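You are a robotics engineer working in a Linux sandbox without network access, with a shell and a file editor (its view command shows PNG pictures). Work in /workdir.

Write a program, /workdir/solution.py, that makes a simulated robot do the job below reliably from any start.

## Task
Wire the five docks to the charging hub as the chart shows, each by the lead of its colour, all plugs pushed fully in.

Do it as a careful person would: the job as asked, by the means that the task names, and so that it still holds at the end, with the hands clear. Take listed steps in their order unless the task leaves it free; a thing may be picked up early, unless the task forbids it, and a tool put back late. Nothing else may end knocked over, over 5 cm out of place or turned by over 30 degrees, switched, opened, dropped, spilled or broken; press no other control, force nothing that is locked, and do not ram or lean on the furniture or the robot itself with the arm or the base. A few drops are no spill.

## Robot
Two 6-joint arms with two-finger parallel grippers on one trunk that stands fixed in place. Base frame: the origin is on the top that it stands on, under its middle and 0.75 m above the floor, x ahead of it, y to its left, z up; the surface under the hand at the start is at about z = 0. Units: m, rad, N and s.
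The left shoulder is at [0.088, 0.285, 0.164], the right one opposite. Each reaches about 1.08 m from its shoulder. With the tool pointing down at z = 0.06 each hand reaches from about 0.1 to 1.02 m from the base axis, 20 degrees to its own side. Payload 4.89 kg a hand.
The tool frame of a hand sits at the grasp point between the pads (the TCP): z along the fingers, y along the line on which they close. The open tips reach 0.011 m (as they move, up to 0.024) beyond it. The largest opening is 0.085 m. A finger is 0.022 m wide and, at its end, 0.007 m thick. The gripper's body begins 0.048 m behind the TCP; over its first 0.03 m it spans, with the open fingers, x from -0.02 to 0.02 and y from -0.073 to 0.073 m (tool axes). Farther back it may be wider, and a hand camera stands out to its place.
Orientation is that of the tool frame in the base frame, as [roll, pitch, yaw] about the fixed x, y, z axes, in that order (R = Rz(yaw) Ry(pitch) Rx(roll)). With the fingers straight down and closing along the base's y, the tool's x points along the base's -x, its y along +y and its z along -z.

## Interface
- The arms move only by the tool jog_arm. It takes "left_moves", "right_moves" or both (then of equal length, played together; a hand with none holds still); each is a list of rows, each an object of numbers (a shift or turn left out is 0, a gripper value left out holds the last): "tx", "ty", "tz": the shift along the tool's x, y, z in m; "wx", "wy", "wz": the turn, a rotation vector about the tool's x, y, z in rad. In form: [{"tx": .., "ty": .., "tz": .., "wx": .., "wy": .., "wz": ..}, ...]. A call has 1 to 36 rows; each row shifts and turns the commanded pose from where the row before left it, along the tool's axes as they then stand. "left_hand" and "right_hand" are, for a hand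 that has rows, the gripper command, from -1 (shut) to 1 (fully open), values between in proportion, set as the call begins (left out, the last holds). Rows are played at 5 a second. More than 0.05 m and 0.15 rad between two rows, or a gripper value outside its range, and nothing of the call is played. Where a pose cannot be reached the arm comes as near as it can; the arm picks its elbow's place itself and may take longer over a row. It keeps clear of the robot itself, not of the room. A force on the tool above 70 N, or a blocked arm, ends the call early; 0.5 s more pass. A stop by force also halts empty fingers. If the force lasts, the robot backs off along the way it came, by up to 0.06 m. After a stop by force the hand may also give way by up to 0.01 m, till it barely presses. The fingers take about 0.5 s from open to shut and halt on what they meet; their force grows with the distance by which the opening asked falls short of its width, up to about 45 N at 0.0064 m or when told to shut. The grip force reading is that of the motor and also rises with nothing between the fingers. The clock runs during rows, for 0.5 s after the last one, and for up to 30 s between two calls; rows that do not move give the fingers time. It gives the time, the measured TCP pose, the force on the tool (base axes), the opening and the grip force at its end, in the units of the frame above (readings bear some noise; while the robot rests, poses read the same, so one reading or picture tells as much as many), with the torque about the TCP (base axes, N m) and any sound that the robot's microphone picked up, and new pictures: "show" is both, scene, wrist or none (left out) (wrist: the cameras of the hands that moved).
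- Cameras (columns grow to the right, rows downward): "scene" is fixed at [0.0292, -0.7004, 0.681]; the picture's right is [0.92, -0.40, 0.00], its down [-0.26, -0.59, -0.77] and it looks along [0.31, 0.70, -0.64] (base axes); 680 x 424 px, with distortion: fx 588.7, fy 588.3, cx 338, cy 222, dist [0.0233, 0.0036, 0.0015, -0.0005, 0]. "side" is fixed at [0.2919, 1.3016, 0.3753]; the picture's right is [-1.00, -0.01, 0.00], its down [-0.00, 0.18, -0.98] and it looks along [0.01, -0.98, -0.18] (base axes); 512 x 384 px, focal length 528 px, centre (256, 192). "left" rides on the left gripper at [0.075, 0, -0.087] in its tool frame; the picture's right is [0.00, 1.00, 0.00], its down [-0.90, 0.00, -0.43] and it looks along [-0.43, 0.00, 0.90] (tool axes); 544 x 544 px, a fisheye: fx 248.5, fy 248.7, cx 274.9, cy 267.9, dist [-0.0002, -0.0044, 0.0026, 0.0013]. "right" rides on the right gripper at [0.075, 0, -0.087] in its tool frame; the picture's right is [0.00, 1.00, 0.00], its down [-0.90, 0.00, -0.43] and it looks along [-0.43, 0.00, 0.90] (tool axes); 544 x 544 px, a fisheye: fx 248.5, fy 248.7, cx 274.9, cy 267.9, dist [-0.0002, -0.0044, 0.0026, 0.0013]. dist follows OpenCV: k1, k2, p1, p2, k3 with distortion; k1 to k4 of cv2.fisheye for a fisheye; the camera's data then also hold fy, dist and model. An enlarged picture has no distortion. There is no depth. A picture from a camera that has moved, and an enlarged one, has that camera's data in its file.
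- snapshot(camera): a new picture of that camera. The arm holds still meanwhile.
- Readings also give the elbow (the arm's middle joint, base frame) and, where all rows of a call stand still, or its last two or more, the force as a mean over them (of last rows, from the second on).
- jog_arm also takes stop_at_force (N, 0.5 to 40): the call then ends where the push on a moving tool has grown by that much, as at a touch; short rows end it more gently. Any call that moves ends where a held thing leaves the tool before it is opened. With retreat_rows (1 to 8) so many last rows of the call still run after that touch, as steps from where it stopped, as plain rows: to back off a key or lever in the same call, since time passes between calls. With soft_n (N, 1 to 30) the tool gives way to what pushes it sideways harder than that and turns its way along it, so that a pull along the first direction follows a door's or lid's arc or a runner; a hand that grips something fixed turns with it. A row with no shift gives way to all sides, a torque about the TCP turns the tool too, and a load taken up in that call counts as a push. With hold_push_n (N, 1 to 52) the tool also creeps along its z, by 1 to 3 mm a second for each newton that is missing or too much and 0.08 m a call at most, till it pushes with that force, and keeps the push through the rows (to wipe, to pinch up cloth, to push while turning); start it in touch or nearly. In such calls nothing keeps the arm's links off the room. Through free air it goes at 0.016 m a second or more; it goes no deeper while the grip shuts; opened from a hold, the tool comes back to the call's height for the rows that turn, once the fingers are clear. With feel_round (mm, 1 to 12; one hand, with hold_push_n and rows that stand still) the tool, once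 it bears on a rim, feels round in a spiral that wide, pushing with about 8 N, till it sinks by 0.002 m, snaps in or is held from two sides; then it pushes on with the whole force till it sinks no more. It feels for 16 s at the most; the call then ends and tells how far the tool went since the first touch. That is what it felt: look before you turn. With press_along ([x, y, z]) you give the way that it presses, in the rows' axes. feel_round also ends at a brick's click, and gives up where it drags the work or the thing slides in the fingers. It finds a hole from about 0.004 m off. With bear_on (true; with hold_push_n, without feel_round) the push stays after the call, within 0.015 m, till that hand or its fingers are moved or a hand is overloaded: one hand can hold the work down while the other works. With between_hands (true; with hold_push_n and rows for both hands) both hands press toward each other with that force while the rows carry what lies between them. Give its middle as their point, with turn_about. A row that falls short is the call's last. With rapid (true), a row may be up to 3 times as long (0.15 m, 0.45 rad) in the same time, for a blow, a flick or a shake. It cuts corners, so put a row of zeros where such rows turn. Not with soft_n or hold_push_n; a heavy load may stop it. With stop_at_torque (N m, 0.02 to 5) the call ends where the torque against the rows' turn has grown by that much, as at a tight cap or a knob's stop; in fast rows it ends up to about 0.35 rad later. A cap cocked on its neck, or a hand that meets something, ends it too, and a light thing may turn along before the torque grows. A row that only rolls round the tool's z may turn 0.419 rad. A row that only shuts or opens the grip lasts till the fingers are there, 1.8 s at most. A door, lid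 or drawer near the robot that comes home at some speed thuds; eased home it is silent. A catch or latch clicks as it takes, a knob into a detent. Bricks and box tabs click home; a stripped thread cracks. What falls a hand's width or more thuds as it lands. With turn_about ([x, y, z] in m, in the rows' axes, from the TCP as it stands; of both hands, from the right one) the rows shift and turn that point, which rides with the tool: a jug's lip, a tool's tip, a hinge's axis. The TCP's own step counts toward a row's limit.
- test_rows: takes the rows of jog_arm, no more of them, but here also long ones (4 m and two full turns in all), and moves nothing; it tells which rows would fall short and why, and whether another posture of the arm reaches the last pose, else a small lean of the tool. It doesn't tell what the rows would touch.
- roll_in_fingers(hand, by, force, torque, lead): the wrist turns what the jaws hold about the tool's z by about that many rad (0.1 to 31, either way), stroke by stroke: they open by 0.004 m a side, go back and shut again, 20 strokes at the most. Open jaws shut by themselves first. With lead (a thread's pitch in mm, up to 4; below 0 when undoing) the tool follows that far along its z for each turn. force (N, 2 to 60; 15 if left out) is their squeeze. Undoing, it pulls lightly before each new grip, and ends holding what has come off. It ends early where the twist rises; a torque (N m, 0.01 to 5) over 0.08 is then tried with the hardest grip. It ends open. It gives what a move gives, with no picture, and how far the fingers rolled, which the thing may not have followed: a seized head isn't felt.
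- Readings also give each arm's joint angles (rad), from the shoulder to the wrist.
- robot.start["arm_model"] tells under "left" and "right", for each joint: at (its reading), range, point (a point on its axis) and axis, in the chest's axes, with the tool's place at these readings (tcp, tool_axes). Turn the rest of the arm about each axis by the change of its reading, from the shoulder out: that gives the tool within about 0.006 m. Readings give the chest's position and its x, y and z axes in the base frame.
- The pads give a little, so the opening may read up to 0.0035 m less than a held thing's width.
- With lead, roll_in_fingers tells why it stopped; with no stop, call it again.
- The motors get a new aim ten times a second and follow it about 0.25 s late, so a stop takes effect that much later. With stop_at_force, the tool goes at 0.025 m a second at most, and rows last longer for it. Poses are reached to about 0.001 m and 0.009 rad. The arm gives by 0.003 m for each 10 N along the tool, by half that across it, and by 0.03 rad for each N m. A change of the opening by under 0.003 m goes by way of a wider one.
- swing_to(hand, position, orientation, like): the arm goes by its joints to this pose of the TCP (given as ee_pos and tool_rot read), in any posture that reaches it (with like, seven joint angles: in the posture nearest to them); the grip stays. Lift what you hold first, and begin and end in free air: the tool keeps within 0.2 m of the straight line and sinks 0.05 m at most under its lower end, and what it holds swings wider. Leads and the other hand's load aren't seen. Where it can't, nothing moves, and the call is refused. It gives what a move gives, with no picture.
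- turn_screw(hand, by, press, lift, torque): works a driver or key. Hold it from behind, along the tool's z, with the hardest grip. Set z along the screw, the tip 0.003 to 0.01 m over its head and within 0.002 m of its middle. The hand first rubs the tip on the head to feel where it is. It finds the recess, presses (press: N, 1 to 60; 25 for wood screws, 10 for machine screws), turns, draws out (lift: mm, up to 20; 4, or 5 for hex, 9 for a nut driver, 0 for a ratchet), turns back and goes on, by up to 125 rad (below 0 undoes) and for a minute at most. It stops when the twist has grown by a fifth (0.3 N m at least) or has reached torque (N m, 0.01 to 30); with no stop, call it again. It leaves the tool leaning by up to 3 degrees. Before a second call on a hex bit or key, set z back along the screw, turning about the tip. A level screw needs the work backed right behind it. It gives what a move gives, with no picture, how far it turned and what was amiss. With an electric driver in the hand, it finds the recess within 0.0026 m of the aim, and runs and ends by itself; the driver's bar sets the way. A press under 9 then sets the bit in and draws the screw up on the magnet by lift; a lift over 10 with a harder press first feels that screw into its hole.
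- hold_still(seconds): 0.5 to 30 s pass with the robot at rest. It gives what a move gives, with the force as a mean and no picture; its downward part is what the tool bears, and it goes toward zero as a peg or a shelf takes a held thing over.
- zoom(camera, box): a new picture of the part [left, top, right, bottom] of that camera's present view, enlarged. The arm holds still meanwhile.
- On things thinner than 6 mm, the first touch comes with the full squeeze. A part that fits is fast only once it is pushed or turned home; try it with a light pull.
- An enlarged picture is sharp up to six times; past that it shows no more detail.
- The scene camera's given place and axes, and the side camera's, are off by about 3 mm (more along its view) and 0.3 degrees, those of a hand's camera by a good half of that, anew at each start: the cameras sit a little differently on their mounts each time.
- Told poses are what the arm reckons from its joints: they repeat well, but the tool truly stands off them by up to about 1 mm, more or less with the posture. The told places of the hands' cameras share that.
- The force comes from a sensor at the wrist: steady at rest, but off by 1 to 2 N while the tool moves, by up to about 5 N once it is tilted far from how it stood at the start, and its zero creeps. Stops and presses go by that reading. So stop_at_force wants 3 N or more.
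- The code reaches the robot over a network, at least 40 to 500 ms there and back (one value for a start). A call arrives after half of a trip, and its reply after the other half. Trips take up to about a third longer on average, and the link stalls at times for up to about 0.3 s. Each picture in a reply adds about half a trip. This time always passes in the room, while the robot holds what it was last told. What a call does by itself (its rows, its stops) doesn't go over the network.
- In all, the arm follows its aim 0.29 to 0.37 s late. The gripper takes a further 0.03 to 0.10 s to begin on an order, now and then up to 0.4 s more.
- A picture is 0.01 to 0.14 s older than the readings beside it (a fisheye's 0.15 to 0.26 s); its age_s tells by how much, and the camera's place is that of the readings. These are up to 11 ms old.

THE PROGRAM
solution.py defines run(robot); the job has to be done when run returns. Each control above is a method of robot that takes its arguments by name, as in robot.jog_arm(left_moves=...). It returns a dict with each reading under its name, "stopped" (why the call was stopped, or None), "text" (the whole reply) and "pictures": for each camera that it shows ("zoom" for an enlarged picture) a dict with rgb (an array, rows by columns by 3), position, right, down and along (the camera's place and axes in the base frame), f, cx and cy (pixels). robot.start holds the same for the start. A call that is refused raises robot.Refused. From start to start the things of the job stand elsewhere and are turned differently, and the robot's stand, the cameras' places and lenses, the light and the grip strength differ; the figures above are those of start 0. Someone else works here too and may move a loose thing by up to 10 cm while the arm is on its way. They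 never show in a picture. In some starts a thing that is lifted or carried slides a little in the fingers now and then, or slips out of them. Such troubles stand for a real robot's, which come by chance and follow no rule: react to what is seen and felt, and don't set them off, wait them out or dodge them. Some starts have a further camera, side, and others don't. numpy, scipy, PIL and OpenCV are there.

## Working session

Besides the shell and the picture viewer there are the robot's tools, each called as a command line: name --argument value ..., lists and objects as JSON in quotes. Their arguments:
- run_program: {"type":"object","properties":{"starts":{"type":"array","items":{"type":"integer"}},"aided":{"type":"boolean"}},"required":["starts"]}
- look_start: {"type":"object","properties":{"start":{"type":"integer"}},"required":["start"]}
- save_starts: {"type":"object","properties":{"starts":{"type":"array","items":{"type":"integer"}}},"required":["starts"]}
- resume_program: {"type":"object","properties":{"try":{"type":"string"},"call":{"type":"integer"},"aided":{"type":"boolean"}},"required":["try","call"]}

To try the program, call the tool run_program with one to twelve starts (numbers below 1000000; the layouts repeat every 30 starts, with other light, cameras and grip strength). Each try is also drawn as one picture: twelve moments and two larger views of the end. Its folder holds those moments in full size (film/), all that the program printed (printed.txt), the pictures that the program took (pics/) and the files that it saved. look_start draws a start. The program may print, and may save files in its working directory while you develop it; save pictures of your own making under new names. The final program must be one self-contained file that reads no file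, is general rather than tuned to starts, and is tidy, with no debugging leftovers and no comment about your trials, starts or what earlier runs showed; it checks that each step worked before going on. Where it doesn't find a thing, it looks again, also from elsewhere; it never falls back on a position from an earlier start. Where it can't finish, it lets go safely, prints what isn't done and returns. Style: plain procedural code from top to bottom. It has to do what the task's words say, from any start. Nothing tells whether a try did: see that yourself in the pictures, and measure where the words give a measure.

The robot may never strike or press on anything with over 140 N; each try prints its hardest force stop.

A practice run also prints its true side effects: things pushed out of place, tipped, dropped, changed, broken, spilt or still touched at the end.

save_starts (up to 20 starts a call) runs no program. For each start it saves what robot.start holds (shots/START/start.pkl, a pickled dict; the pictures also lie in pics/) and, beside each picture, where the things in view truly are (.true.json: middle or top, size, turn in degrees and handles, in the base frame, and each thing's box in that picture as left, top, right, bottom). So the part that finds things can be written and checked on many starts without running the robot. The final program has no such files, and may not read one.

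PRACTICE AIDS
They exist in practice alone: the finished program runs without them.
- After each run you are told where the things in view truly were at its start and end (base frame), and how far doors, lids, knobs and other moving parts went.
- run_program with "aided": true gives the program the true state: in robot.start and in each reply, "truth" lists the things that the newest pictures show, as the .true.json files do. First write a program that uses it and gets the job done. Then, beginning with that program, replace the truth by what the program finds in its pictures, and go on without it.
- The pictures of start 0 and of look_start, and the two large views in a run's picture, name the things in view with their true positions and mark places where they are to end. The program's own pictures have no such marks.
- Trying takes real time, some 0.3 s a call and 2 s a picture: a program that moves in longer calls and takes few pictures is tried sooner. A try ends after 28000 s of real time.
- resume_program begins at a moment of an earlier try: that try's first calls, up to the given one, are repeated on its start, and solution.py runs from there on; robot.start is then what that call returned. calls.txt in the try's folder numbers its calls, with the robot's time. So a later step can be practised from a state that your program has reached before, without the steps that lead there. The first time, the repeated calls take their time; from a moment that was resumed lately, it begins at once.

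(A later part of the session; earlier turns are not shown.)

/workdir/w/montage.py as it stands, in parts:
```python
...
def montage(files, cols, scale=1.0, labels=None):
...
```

View /workdir/w/m.png

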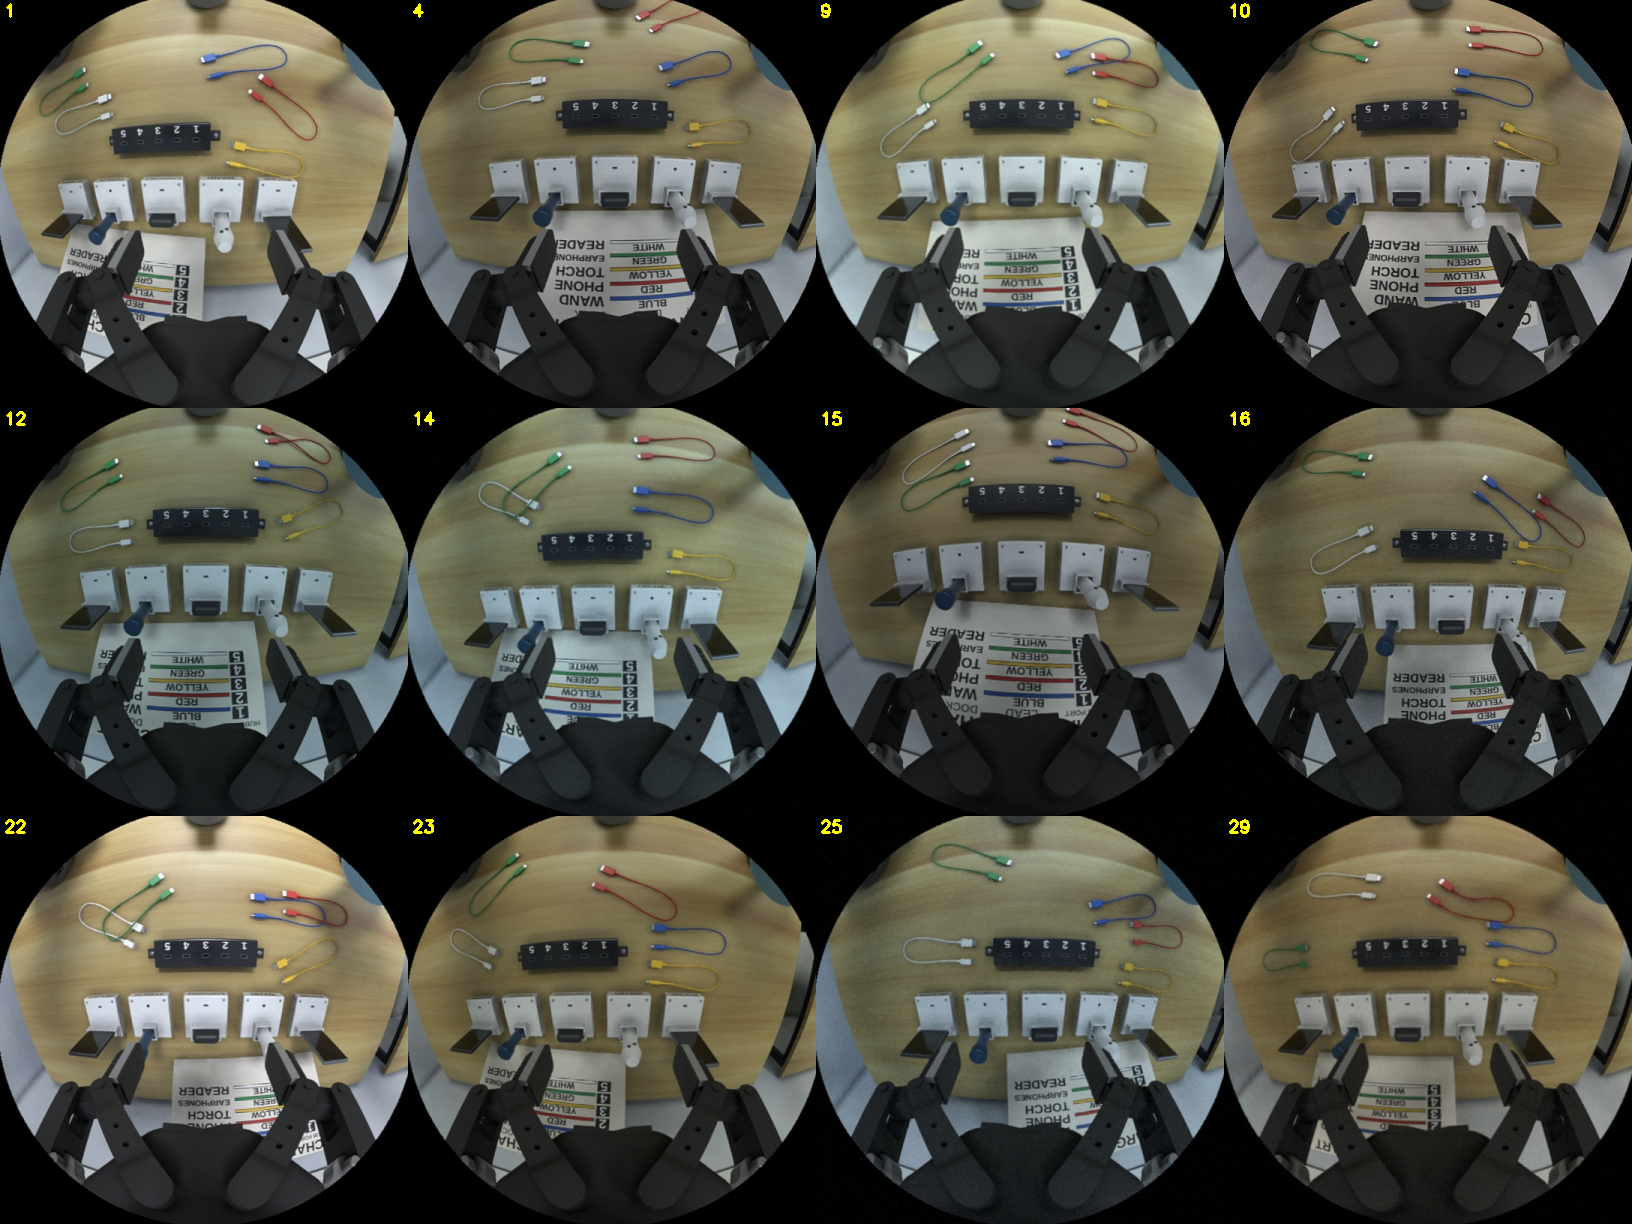

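View /workdir/w/m2.png

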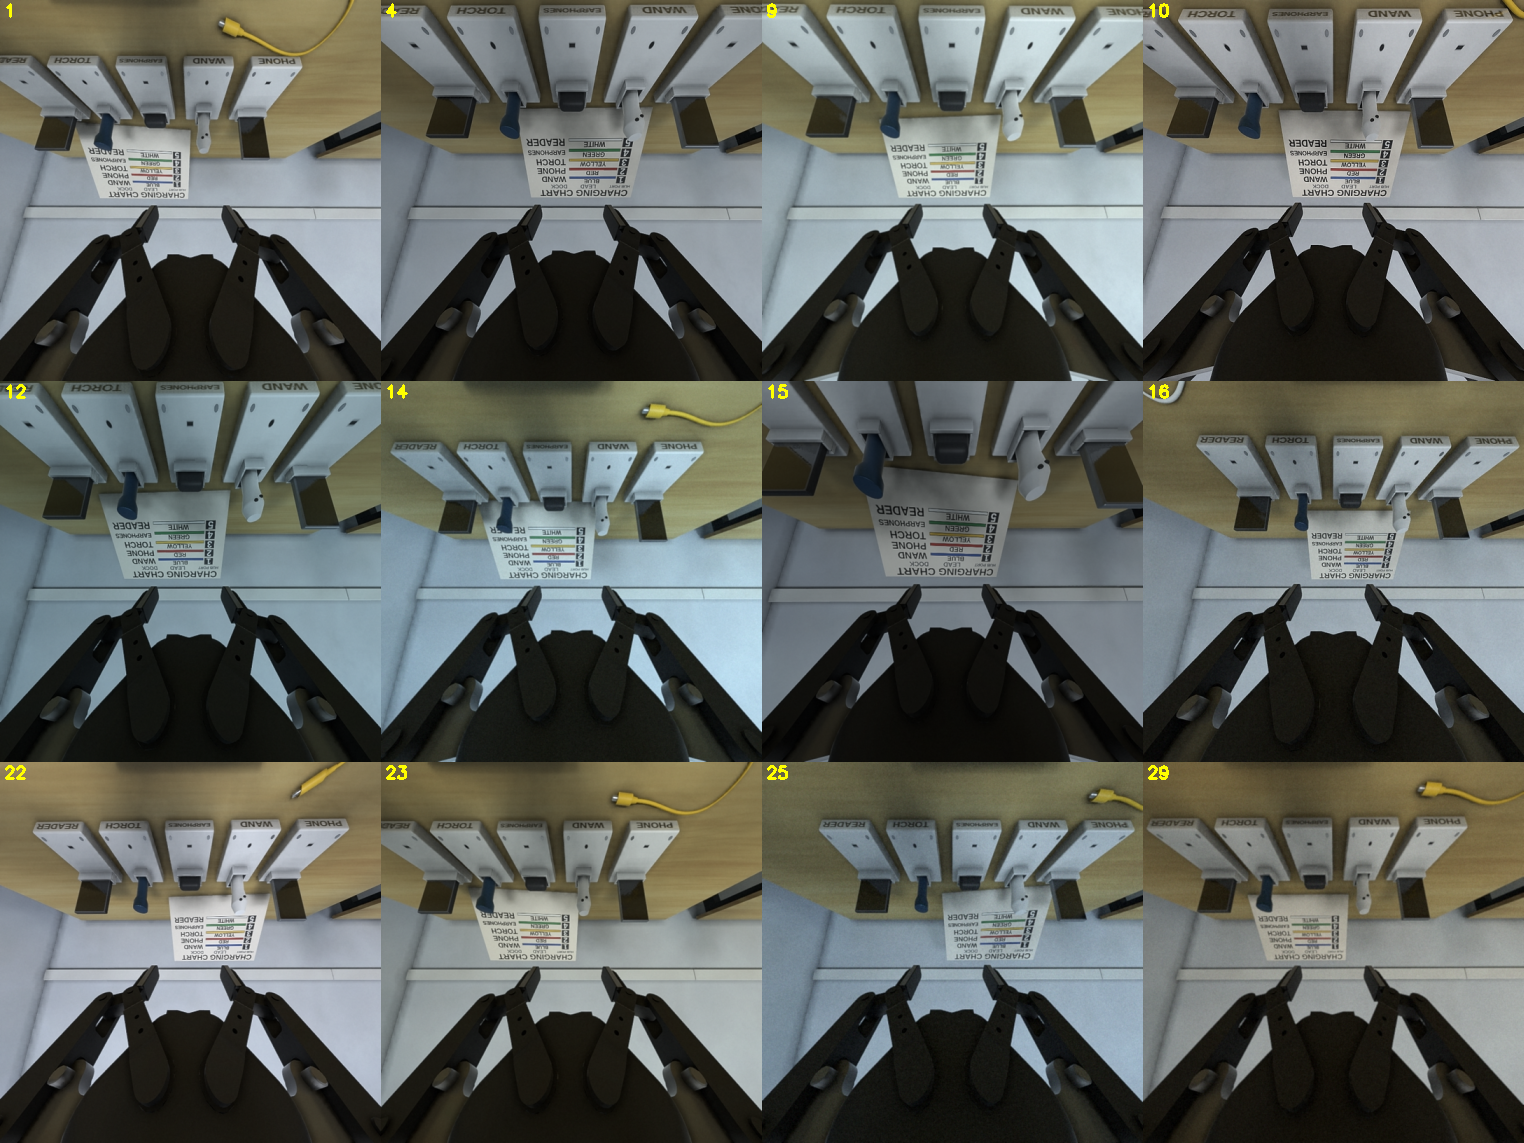

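```bash
cd /workdir; ls; ls src w runs; cat build.sh; cat src/10_head.py src/20_geom.py
```

```text
__pycache__
build.sh
pics
runs
shots
solution.py
src
start0
w
runs:
002_start1
004_start0
005_start0
006_start0
007_start0
008_start1
008_start10
008_start12
008_start14
008_start15
008_start16
008_start22
008_start23
008_start25
008_start29
008_start4
008_start9

src:
10_head.py
20_geom.py
30_move.py
40_cam.py
80_init.py

w:
dbg.py
dv.py
exp1.py
fmap.py
kin.py
lib0.py
lib1.py
m.png
m1.png
m2.png
montage.py
mp.py
sc0.png
sc1.png
sc2.png
sc3.png
sc4.png
sol.py
truth.py
#!/bin/bash
# usage: build.sh [extra files appended after the sources]
cd /workdir; cat src/*.py "$@" > solution.py; python3 -m py_compile solution.py && cp solution.py w/sol.py; wc -l solution.py
"""Wires five docks to a charging hub as the chart shows.

The sockets face upward and the plugs lie flat, so each plug is taken with the hand leaning over
its cable, swung tip-down and felt into its socket. A plug that cannot be taken like that is first
laid down elsewhere.

A pose is [x, y, z, roll, tilt, yaw]. Yaw is the heading of the hand's camera side, tilt leans the
fingers toward that side, and roll = tilt = 0 has them straight down.
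"""
import cv2
import numpy as np
from scipy import ndimage
from scipy.optimize import least_squares, linear_sum_assignment, minimize
from scipy.spatial.transform import Rotation

UP = np.array([0.0, 0.0, 1.0])
SIDE = {"left": 1, "right": -1}
OTHER = {"left": "right", "right": "left"}

# Sizes of the parts.
DECK = 0.030
PORT_PITCH = 0.040
BODY = 0.025
PLUGS = {
    "wide": {"width": 0.017, "thick": 0.009, "tip": 0.009, "tip width": 0.012},
    "flat": {"width": 0.013, "thick": 0.008, "tip": 0.0065, "tip width": 0.0084},
    "round": {"width": 0.011, "thick": 0.011, "tip": 0.010, "tip width": 0.0045},
}
LEAD_LENGTH = 0.37

FINGER_REACH = 0.024
GRASP_TILT = np.radians(55)
CAMERA_DOWN = np.radians(25.5)

world = {}


class Trouble(Exception):
    """A step did not work; the caller looks again."""


# ---------------------------------------------------------------- geometry and clearance

def unit(v):
    return np.asarray(v, float) / np.linalg.norm(v)


def heading(yaw):
    return np.array([np.cos(yaw), np.sin(yaw), 0.0])


def wrap(angle):
    return (angle + np.pi) % (2 * np.pi) - np.pi


def make_pose(place, tilt, yaw, roll=0.0):
    return np.array([*place, roll, tilt, yaw], float)


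def axes_of(pose):
    return Rotation.from_euler("xyz", [np.pi + pose[3], -pose[4], pose[5]]).as_matrix()


def measured(hand):
    roll, pitch, yaw = world["reply"][hand + "_tool_rot"]
    return make_pose(world["reply"][hand + "_ee_pos"], -pitch, yaw, wrap(roll - np.pi))


def beads(start, end, radius, count):
    """A row of spheres [x, y, z, radius] that stands for a link."""
    share = np.linspace(0, 1, count)[:, None]
    return np.c_[(1 - share) * start + share * end, np.full(count, radius)]


HAND_BEADS = np.vstack([
    beads([0, 0, -0.115], [0, 0, -0.29], 0.042, 7),
    beads([0, -0.045, -0.055], [0, 0.045, -0.055], 0.022, 4),
    beads([0, -0.03, -0.09], [0, 0.03, -0.09], 0.025, 3),
    beads([0.04, 0, -0.122], [0.068, 0, -0.105], 0.008, 3),
    beads([-0.045, -0.01, -0.094], [-0.045, 0.01, -0.094], 0.014, 2),
    [[0.08, 0, -0.098, 0.021]],
])
FINGER_BEADS = np.vstack([beads([0, y, -0.025], [0, y, 0.011], 0.012, 3) for y in (-0.018, 0.018)])
POST_BEADS = np.vstack([
    beads([0, 0, 0.1], [-0.15, 0, 0.75], 0.022, 22),
    beads([-0.04, 0, 0.09], [0.06, 0, 0.09], 0.032, 5),
    [[0, 0, 0.02, 0.052]],
])


def arm_shape(hand, pose):
    """The last joint's angle and the arm's spheres at this pose, or None if it is out of range."""
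    side, shoulder, axes = SIDE[hand], world["shoulder"][hand], axes_of(pose)
    wrist = pose[:3] - 0.242 * axes[:, 2]
    out = wrist - shoulder
    if np.hypot(out[0], out[1]) < 0.17:
        return None
    ahead = heading(np.arctan2(out[1], out[0]) + side * np.arcsin(0.134 / np.hypot(out[0], out[1])))
    inward = side * np.array([ahead[1], -ahead[0], 0.0])
    if abs(inward @ axes[:, 2]) > 0.95:
        return None
    link = side * unit(np.cross(inward, axes[:, 2]))
    knuckle = wrist - 0.1 * link - 0.134 * inward
    span = np.linalg.norm(knuckle - shoulder)
    if not 0.135 < span < 0.795:
        return None
    lift = (np.arctan2((knuckle - shoulder) @ ahead, knuckle[2] - shoulder[2])
            - np.arccos((0.425 ** 2 + span ** 2 - 0.392 ** 2) / (2 * 0.425 * span)))
    elbow = shoulder + 0.425 * (ahead * np.sin(lift) + UP * np.cos(lift))
    return {
        "twist": -side * np.arctan2(link @ axes[:, 1], -link @ axes[:, 0]),
        "fingers": np.c_[pose[:3] + FINGER_BEADS[:, :3] @ axes.T, FINGER_BEADS[:, 3]],
        "hand": np.c_[pose[:3] + HAND_BEADS[:, :3] @ axes.T, HAND_BEADS[:, 3]],
        "wrist": np.vstack([beads(knuckle - 0.02 * inward, knuckle + 0.134 * inward, 0.047, 4),
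                            beads(wrist - 0.12 * link, wrist, 0.045, 4)]),
        "forearm": beads(elbow, knuckle, 0.045, 9),
        "upper": np.vstack([beads(shoulder + 0.138 * inward, elbow + 0.138 * inward, 0.057, 9),
                            beads(shoulder, shoulder + 0.15 * inward, 0.065, 4),
                            beads(shoulder * [1, 1, 0], shoulder, 0.07, 4),
                            beads(elbow, elbow + 0.15 * inward, 0.062, 3)]),
    }


def bead_gap(some, others):
    apart = np.linalg.norm(some[:, None, :3] - others[None, :, :3], axis=2)
    return (apart - some[:, None, 3] - others[None, :, 3]).min()


def to_station(points):
    """Base coordinates to the hub's: origin under its middle port, x toward the docks."""
    return (np.asarray(points) - world["origin"]) @ world["axes"]


def from_station(points):
    return np.asarray(points) @ world["axes"].T + world["origin"]


def box_gap(spheres, boxes):
    local = to_station(spheres[:, :3])[:, None]
    outside = np.maximum(np.maximum(boxes[None, :, 0] - local, local - boxes[None, :, 1]), 0)
    return (np.linalg.norm(outside, axis=2) - spheres[:, None, 3]).min()


def clearance(hand, pose, at_socket=False, idle=None):
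    """How far the arm stays from all that it must not touch, and the last joint's angle.

    At a socket the hand may come close to the seated plugs and their cables.
    """
    shape = arm_shape(hand, pose)
    if shape is None or abs(shape["twist"]) > 2.98:
        return -1.0, 0.0
    front = np.vstack([shape["fingers"], shape["hand"], shape["wrist"]])
    moving = np.vstack([front, shape["forearm"]])
    bulky = np.vstack([shape["hand"][:7], shape["wrist"]])
    gaps = [bead_gap(front, shape["upper"]) - 0.015,
            bead_gap(shape["hand"][7:], shape["forearm"]) - 0.01,
            bead_gap(moving, POST_BEADS) - 0.008,
            (bulky[:, 2] - bulky[:, 3]).min() - 0.01,
            (shape["hand"][:, 2] - shape["hand"][:, 3]).min() - 0.005]
    if idle is not None:
        gaps.append(bead_gap(moving, idle) - 0.03)
    if at_socket:
        gaps.append(box_gap(moving[len(FINGER_BEADS):], world["fixtures"]))
    else:
        gaps.append(box_gap(moving, np.array([*world["fixtures"], *world["wiring"]])))
    return min(gaps), shape["twist"]


def idle_beads(hand, pose=None):
    shape = arm_shape(hand, world["aim"][hand] if pose is None else pose)
    return np.vstack([shape[part] for part in ("fingers", "hand", "wrist", "forearm", "upper")])


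def park_pose(hand):
    return make_pose([0.42, 0.56 * SIDE[hand], 0.36], 0.0, np.pi)


def reachable(hand, *poses, at_socket=False):
    idle = idle_beads(OTHER[hand], park_pose(OTHER[hand]))
    return all(clearance(hand, pose, at_socket, idle)[0] > 0 for pose in poses)


def leg_length(start, end):
    """The least number of rows for a straight leg."""
    return max(np.linalg.norm(end[:3] - start[:3]) / 0.048, np.linalg.norm(end[3:] - start[3:]) / 0.125)


def path_is_clear(hand, path, at_socket=False):
    """Whether the straight legs are free; the arm may leave a tight place in which it stands."""
    idle = idle_beads(OTHER[hand])
    first, twist = clearance(hand, path[0], at_socket, idle)
    for start, end in zip(path, path[1:]):
        for pose in np.linspace(start, end, int(1.5 * leg_length(start, end)) + 2)[1:]:
            gap, turned = clearance(hand, pose, at_socket, idle)
            near_start = np.linalg.norm(pose[:3] - path[0][:3]) < 0.1
            if gap < (min(first - 0.004, 0) if near_start else 0) or abs(turned - twist) > 1.5:
                return False
            twist = turned
    return True


def raised(pose, height):
    return np.r_[pose[:2], max(pose[2], height), pose[3:]]


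def find_path(hand, start, goal, height=0.0):
    """Poses from start to goal: up to at least the height, across, and down. None if there is no way."""
    turn = wrap(goal[5] - start[5])
    for top in (height, *(h for h in (0.14, 0.26, 0.36, 0.46) if h > height)):
        for by_way_of in (None, [0.30, 0.0], [0.36, 0.18 * SIDE[hand]], [0.26, -0.12 * SIDE[hand]]):
            for whole_turn in (turn, turn - np.sign(turn) * 2 * np.pi):
                end = np.r_[goal[:5], start[5] + whole_turn]
                across = [raised(start, top), raised(end, top)]
                if by_way_of is not None:
                    across[1:1] = [make_pose([*by_way_of, pose[2]], 0.0, pose[5]) for pose in across]
                path = [start, *across, end]
                if path_is_clear(hand, path):
                    return path[1:]
    return None
```

```bash
cd /workdir; cat src/30_move.py src/40_cam.py src/80_init.py; cat w/dbg.py w/dv.py w/truth.py w/mp.py w/exp1.py
```

```text
# ---------------------------------------------------------------- moving

def call(name, **arguments):
    """Runs a control of the robot and notes its readings and sounds."""
    reply = getattr(world["robot"], name)(**arguments)
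    if "left_ee_pos" in reply:
        world["reply"] = reply
    for line in reply["text"].splitlines():
        if line.startswith("heard"):
            world["sounds"] += [sound for sound in ("snap", "pop") if sound in line]
    return reply


def row_between(start, end):
    before, after = axes_of(start), axes_of(end)
    shift = before.T @ (end[:3] - start[:3])
    turn = Rotation.from_matrix(before.T @ after).as_rotvec()
    return dict(zip(("tx", "ty", "tz", "wx", "wy", "wz"), map(float, [*shift, *turn])))


def jog(hand, rows, **options):
    reply = call("jog_arm", **{hand + "_moves": rows}, **options)
    if reply["stopped"] or "hold_push_n" in options:
        world["aim"][hand] = measured(hand)
    return reply


def follow(hand, path, pace=1.0, **options):
    """Moves through the poses on straight legs. Returns why the robot stopped early, or None.

    A pace under 1 is slower and eases each leg in and out, so that a hanging lead stays calm.
    """
    poses = [world["aim"][hand]]
    for end in path:
        start = poses[-1]
        end = np.r_[end[:5], start[5] + wrap(end[5] - start[5])] if len(path) == 1 else end
        count = int(np.ceil(leg_length(start, end) / pace - 1e-6))
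        share = np.linspace(0, 1, count + 1)[1:]
        if pace < 0.6 and "stop_at_force" not in options:
            share = (1 - np.cos(np.pi * share)) / 2
        poses += [start + s * (end - start) for s in share]
    for first in range(0, len(poses) - 1, 36):
        part = poses[first:first + 37]
        world["aim"][hand] = part[-1]
        stopped = jog(hand, [row_between(a, b) for a, b in zip(part, part[1:])], **options)["stopped"]
        if stopped:
            return stopped
    if np.linalg.norm(measured(hand)[:3] - world["aim"][hand][:3]) > 0.004:
        world["aim"][hand] = measured(hand)
        return "the hand fell short"
    return None


def shift(hand, offset, pace=1.0, **options):
    return follow(hand, [world["aim"][hand] + np.r_[offset, 0, 0, 0]], pace, **options)


def travel(hand, goal, height=0.0, pace=1.0):
    """Takes the hand to a pose by a free way, with the other arm parked."""
    idle = OTHER[hand]
    for mover, end, floor in ((idle, park_pose(idle), 0.0), (hand, goal, height)):
        start = world["aim"][mover]
        if np.linalg.norm(np.r_[end[:5] - start[:5], wrap(end[5] - start[5])]) < 1e-4:
            continue
        path = find_path(mover, start, end, floor)
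        if path is None:
            raise Trouble(f"no free way for the {mover} hand")
        stopped = follow(mover, path, pace if mover == hand else 1.0)
        if stopped:
            raise Trouble(f"the {mover} hand did not arrive: {stopped}")


def set_fingers(hand, opening):
    """Opens or shuts the fingers and returns the width that they read."""
    jog(hand, [{}] * 2, **{hand + "_hand": float(np.clip(2 * opening / 0.085 - 1, -1, 1))})
    return world["reply"][hand + "_grip_width"]


# ---------------------------------------------------------------- cameras

def mounted(hand):
    """Place and axes (rows: right, down, along) of the hand's camera in the tool frame, as corrected."""
    place, axes = world["mount"][hand]
    error = world["camera error"][hand]
    return place + error[:3] @ axes, Rotation.from_rotvec(error[3:]).as_matrix() @ axes


def as_view(hand, picture):
    return {**picture, "hand": hand, "told": (np.array(picture["position"], float), np.array(
        [picture["right"], picture["down"], picture["along"]], float))}


def eye(view):
    place, axes = view["told"]
    error = world["camera error"][view["hand"]]
    return place + error[:3] @ axes, Rotation.from_rotvec(error[3:]).as_matrix() @ axes


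def project(view, points):
    place, axes = eye(view)
    local = (np.asarray(points, float) - place) @ axes.T
    x, y, z = local[..., 0], local[..., 1], local[..., 2]
    if view.get("model") == "fisheye":
        radius = np.hypot(x, y) + 1e-9
        angle = np.arctan2(radius, z)
        scale = angle * np.polyval([*view["dist"][::-1], 1], angle ** 2) / radius
    else:
        scale = 1 / np.maximum(z, 1e-6)
    return np.stack([view["cx"] + view["f"] * x * scale,
                     view["cy"] + view.get("fy", view["f"]) * y * scale], axis=-1)


def sight_line(view, point):
    place = eye(view)[0]
    return place, unit(point - place)


def at_height(view, point, height):
    """Where the line of sight through a point crosses another height."""
    place, way = sight_line(view, point)
    return place + way * (height - place[2]) / way[2]


def sample(view, points, image=None):
    pixels = project(view, points).astype(np.float32)
    image = view["rgb"] if image is None else image
    return cv2.remap(image.astype(np.float32), pixels[..., 0], pixels[..., 1], cv2.INTER_LINEAR)


def grid(middle, down, right, size, step):
    """The points of a flat patch, rows along down and columns along right."""
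    rows, columns = (np.arange(-round(s / step / 2), round(s / step / 2) + 1) * step for s in size)
    return middle + rows[:, None, None] * np.asarray(down) + columns[None, :, None] * np.asarray(right)


def grid_point(points, row, column):
    return points[0, 0] + row * (points[1, 0] - points[0, 0]) + column * (points[0, 1] - points[0, 0])


def snapshot(hand):
    return as_view(hand, call("snapshot", camera=hand)["pictures"][hand])


def zoom(hand, middle, radius):
    """An enlarged picture of the ball of this radius round a point."""
    pose, (place, axes) = measured(hand), world["mount"][hand]
    tool = axes_of(pose)
    now = {**world["lens"][hand], "hand": hand, "told": (pose[:3] + tool @ place, axes @ tool.T)}
    half = max(45.0, now["f"] * radius / np.linalg.norm(middle - now["told"][0]))
    rows, columns = world["lens"][hand]["rgb"].shape[:2]
    u, v = np.clip(project(now, middle), half, [columns - half, rows - half])
    box = [int(round(edge)) for edge in (u - half, v - half, u + half, v + half)]
    return as_view(hand, call("zoom", camera=hand, box=box)["pictures"]["zoom"])


def camera_pose(hand, place, tilt, yaw):
    """The pose that puts the hand's camera at a place."""
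    pose = make_pose(place, tilt, yaw)
    pose[:3] -= axes_of(pose) @ mounted(hand)[0]
    return pose


# ---------------------------------------------------------------- the job

def set_up(robot):
    start = robot.start
    world.clear()
    world.update({"robot": robot, "reply": start, "sounds": [], "aim": {}, "shoulder": {}, "mount": {},
                  "lens": {}, "camera error": {}, "origin": np.zeros(3), "axes": np.eye(3), "wiring": [],
                  "fixtures": np.array([[[0.0, -1.0, 0.0], [1.0, 1.0, 0.2]]])})
    for hand in SIDE:
        pose = world["aim"][hand] = measured(hand)
        view = as_view(hand, start["pictures"][hand]) if hand in start["pictures"] else snapshot(hand)
        tool = axes_of(pose)
        world["lens"][hand] = view
        world["mount"][hand] = (tool.T @ (view["told"][0] - pose[:3]), view["told"][1] @ tool)
        world["camera error"][hand] = np.zeros(6)
        world["shoulder"][hand] = np.add(start["chest position"], start["arm_model"][hand]["point"][0])


import time, pickle, json
np.set_printoptions(precision=4, suppress=True, linewidth=200)
_call = call
DBG = {"n": 0, "truth": {}, "t0": time.time()}
def call(name, **arguments):
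    r = _call(name, **arguments)
    DBG["n"] += 1
    for t in r.get("truth") or []:
        DBG["truth"][t["name"]] = t
    if r.get("truth") and r.get("pictures"):
        with open("truth.jsonl", "a") as f:
            f.write(json.dumps({"n": DBG["n"], "truth": r["truth"]}) + "\n")
    ex = [l[:110] for l in r["text"].split("\n") if l and not l.startswith(("left_", "right_", "chest", "clock", "left j", "right j"))]
    hand = next((h for h in SIDE if h + "_moves" in arguments), None)
    if hand:
        m = measured(hand)
        print(f"  [{DBG['n']}] t={r['clock']} {hand} n={len(arguments[hand+'_moves'])} {m[:3]} {np.degrees(m[3:]).round(1)} F={r[hand+'_force']} w={r[hand+'_grip_width']}", {k: v for k, v in arguments.items() if not k.endswith("moves") and k != "press_along"} or "", ex or "")
    else:
        print(f"  [{DBG['n']}] {name} {arguments}", ex or "")
    return r
import json, cv2, numpy as np, glob
from lib0 import project
np.set_printoptions(precision=4, suppress=True, linewidth=160)
def load(f):
    f=f.replace('.png','')
    p=json.load(open(f+'.json'))
    for k in ('position','right','down','along','dist'):
        if k in p: p[k]=np.array(p[k],float)
    p['rgb']=cv2.imread(f+'.png')[:,:,::-1].copy()
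    return p
def ray(p,uv):
    uv=np.atleast_2d(np.array(uv,float))
    x=(uv[:,0]-p['cx'])/p['f']; y=(uv[:,1]-p['cy'])/p.get('fy',p['f'])
    if p.get('model')=='fisheye':
        d=np.hypot(x,y)+1e-12; th=d.copy(); k=p['dist']
        for _ in range(8): th=d/(1+k[0]*th**2+k[1]*th**4+k[2]*th**6+k[3]*th**8)
        c=np.c_[x/d*np.sin(th),y/d*np.sin(th),np.cos(th)]
    else: c=np.c_[x,y,np.ones_like(x)]
    v=c@np.array([p['right'],p['down'],p['along']]); return v/np.linalg.norm(v,axis=1)[:,None]
def onplane(p,uv,z,ax=2):
    v=ray(p,uv); return p['position']+v*((z-p['position'][ax])/v[:,ax])[:,None]
def tri(obs):
    A=np.zeros((3,3)); b=np.zeros(3)
    for p,uv in obs:
        v=ray(p,uv)[0]; M=np.eye(3)-np.outer(v,v); A+=M; b+=M@p['position']
    return np.linalg.solve(A,b)
import json,glob
def things(i):
    d={}
    for f in sorted(glob.glob(f'/workdir/shots/{i}/pics/*.true.json')):
        for t in json.load(open(f))['things']: d[t['name']]=t
    return d
import sys,glob
from montage import *
run=sys.argv[1]; sel=sys.argv[2].split(',') if len(sys.argv)>2 and sys.argv[2]!='-' else None
cols=int(sys.argv[3]) if len(sys.argv)>3 else 4; sc=float(sys.argv[4]) if len(sys.argv)>4 else 0.7
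d=glob.glob(f'/workdir/runs/{run}*')[0]
fs=sorted(glob.glob(d+'/pics/*.png'))
if sel is None: print([f.split('/')[-1][:-4] for f in fs]); sys.exit()
o=[]
for s in sel:
    if '-' in s and s[0].isdigit():
        a,b=s.split('-'); o+=[f for f in fs if int(a)<=int(f.split('/')[-1].split('_')[0])<=int(b)]
    else: o+=[f for f in fs if f.split('/')[-1].startswith(s)]
cv2.imwrite('/workdir/w/m.png',montage(o,cols,sc,[f.split('/')[-1][:-4] for f in o]))
def run(robot):
    set_up(robot)
    print(world['mount'])
    travel('right', camera_pose('right',[0.33,0,0.42],0.0,np.pi))
    snapshot('right')
    travel('right', camera_pose('right',[0.30,-0.14,0.36],np.radians(15),np.pi))
    snapshot('right')
    travel('right', camera_pose('right',[0.33,0.0,0.30],np.radians(-55),np.pi))
    snapshot('right')
    zoom('right',np.array([0.68,0,0.12]),0.25)
    travel('left', camera_pose('left',[0.30,0.14,0.36],np.radians(15),np.pi))
    snapshot('left')
```

```bash
cd /workdir/w; cat montage.py; ls ../runs/008_start1/pics ../runs/008_start1; head -c 3000 ../runs/008_start1/truth.jsonl; echo; python3 mp.py 008_start1/ 0-100 3 1.0; nproc; free -g
```

```text
import sys, cv2, numpy as np
def montage(files, cols, scale=1.0, labels=None):
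    ims=[]
    for i,f in enumerate(files):
        im=cv2.imread(f) if isinstance(f,str) else f
        if scale!=1: im=cv2.resize(im,None,fx=scale,fy=scale,interpolation=cv2.INTER_AREA if scale<1 else cv2.INTER_CUBIC)
        im=im.copy()
        if labels: cv2.putText(im,str(labels[i]),(4,16),0,0.55,(0,255,255),2)
        ims.append(im)
    h=max(i.shape[0] for i in ims); w=max(i.shape[1] for i in ims)
    rows=(len(ims)+cols-1)//cols
    M=np.zeros((rows*h,cols*w,3),np.uint8)
    for k,im in enumerate(ims):
        M[k//cols*h:k//cols*h+im.shape[0],k%cols*w:k%cols*w+im.shape[1]]=im
    return M
../runs/008_start1:
calls.txt
film
film.png
pics
printed.txt
solution.py
truth.jsonl

../runs/008_start1/pics:
000_left.json
000_left.png
000_right.json
000_right.png
000_scene.json
000_scene.png
000_side.json
000_side.png
004_right.json
004_right.png
006_right.json
006_right.png
009_right.json
009_right.png
010_zoom.json
010_zoom.png
014_left.json
014_left.png
{"n": 3, "truth": [{"name": "red charging lead", "centre": [0.312, 0.207, 0.002], "corners": [[0.362, 0.252, 0.002], [0.332, 0.271, 0.002], [0.249, 0.15, 0.005], [0.286, 0.126, 0.004]], "top_z": 0.005}, {"name": "red wide plug", "centre": [0.238, 0.133, 0.005], "size": [0.017, 0.009, 0.045], "yaw": 147.0, "tilt": 90, "foot_top_z": [0.0, 0.009]}, {"name": "red small plug", "centre": [0.275, 0.11, 0.004], "size": [0.013, 0.008, 0.042], "yaw": 147.0, "tilt": 90, "foot_top_z": [0.0, 0.008]}, {"name": "blue charging lead", "centre": [0.182, 0.112, 0.002], "corners": [[0.227, 0.04, 0.005], [0.18, 0.179, 0.002], [0.146, 0.169, 0.002], [0.185, 0.027, 0.005]], "top_z": 0.005}, {"name": "blue wide plug", "centre": [0.191, 0.008, 0.005], "size": [0.017, 0.009, 0.045], "yaw": -163.0, "tilt": 90, "foot_top_z": [0.0, 0.009]}, {"name":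 "blue small plug", "centre": [0.233, 0.02, 0.006], "size": [0.011, 0.011, 0.046], "yaw": -163.0, "tilt": 90, "foot_top_z": [0.0, 0.011]}, {"name": "green charging lead", "centre": [0.223, -0.411, 0.002], "corners": [[0.256, -0.469, 0.002], [0.224, -0.326, 0.004], [0.182, -0.337, 0.005], [0.222, -0.478, 0.002]], "top_z": 0.005}, {"name": "green wide plug", "centre": [0.176, -0.317, 0.005], "size": [0.017, 0.009, 0.045], "yaw": 14.0, "tilt": 90, "foot_top_z": [0.0, 0.009]}, {"name": "green small plug", "centre": [0.219, -0.307, 0.004], "size": [0.013, 0.008, 0.042], "yaw": 14.0, "tilt": 90, "foot_top_z": [0.0, 0.008]}, {"name": "yellow charging lead", "centre": [0.428, 0.172, 0.002], "corners": [[0.454, 0.233, 0.002], [0.416, 0.237, 0.002], [0.394, 0.096, 0.005], [0.437, 0.087, 0.005]], "top_z": 0.005}, {"name": "yellow wide plug", "centre": [0.39, 0.076, 0.005], "size": [0.017, 0.009, 0.045], "yaw": 168.0, "tilt": 90, "foot_top_z": [0.0, 0.009]}, {"name": "yellow small plug", "centre": [0.433, 0.066, 0.006], "size": [0.011, 0.011, 0.046], "yaw": 168.0, "tilt": 90, "foot_top_z": [0.0, 0.011]}, {"name": "white charging lead", "centre": [0.295, -0.341, 0.002], "corners": [[0.32, -0.403, 0.002], [0.308, -0.257, 0.004], [0.264, -0.262, 0.005], [0.286, -0.407, 0.002]], "top_z": 0.005}, {"name": "white wide plug", "centre": [0.262, -0.241, 0.005], "size": [0.017, 0.009, 0.045], "yaw": 7.0, "tilt": 90, "foot_top_z": [0.0, 0.009]}, {"name": "white small plug", "centre": [0.305, -0.237, 0.004], "size": [0.013, 0.008, 0.042], "yaw": 7.0, "tilt": 90, "foot_top_z": [0.0, 0.008]}, {"name": "docked wand", "centre": [0.548, 0.035, 0.093], "size": [0.039, 0.039, 0.125], "yaw": -90.0, "tilt": 0, "foot_top_z": [0.03, 0.155]}]}
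{"n": 5, "truth": [{"name": "red charging lead", "centre": [0.312, 0.207, 0.002], "corners": [[0.362, 0.252, 0.002], [0.332, 0.271, 0.002], [0.249, 0.15, 0.005], [0.286, 0.126, 0.004]], "top_z": 0.005}, {"name": "red wide plug", "centre": [0.238, 0.133, 0.005], "size": [0.017, 0.009, 0.045], "yaw": 147.0, "tilt": 90, "foot_top_z": [0.0, 0.009]}, {"name": "red small plug", "centre": [0.275, 0.11, 0.004], "size": [0.013, 0.008, 
2
               total        used        free      shared  buff/cache   available
Mem:               3           0           3           0           0           3
Swap:              0           0           0Traceback (most recent call last):
  File "/workdir/w/mp.py", line 13, in <module>
    cv2.imwrite('/workdir/w/m.png',montage(o,cols,sc,[f.split('/')[-1][:-4] for f in o]))
                                   ~~~~~~~^^^^^^^^^^^^^^^^^^^^^^^^^^^^^^^^^^^^^^^^^^^^^^
  File "/workdir/w/montage.py", line 10, in montage
    h=max(i.shape[0] for i in ims); w=max(i.shape[1] for i in ims)
ValueError: max() iterable argument is empty
```

View /workdir/start0/pics/000_scene.png

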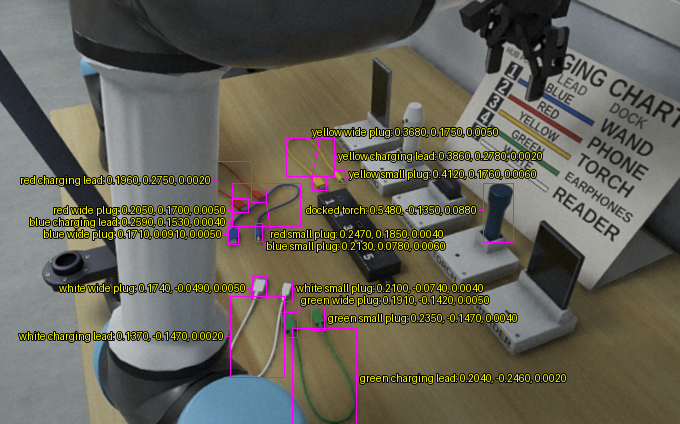

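```bash
cd /workdir/w; python3 - <<'E'
from montage import *
import glob
fs=[]
for s in (1,4,9):
    f=sorted(glob.glob(f'../runs/008_start{s}/pics/*.png'))
    f=[x for x in f if '/000_' not in x]
    fs+= [f[0],f[1],f[4]]
cv2.imwrite('m.png',montage(fs,3,1.0,[f.split('/')[2][4:]+' '+f.split('/')[-1] for f in fs]))
E
```

```text
(no output)
```

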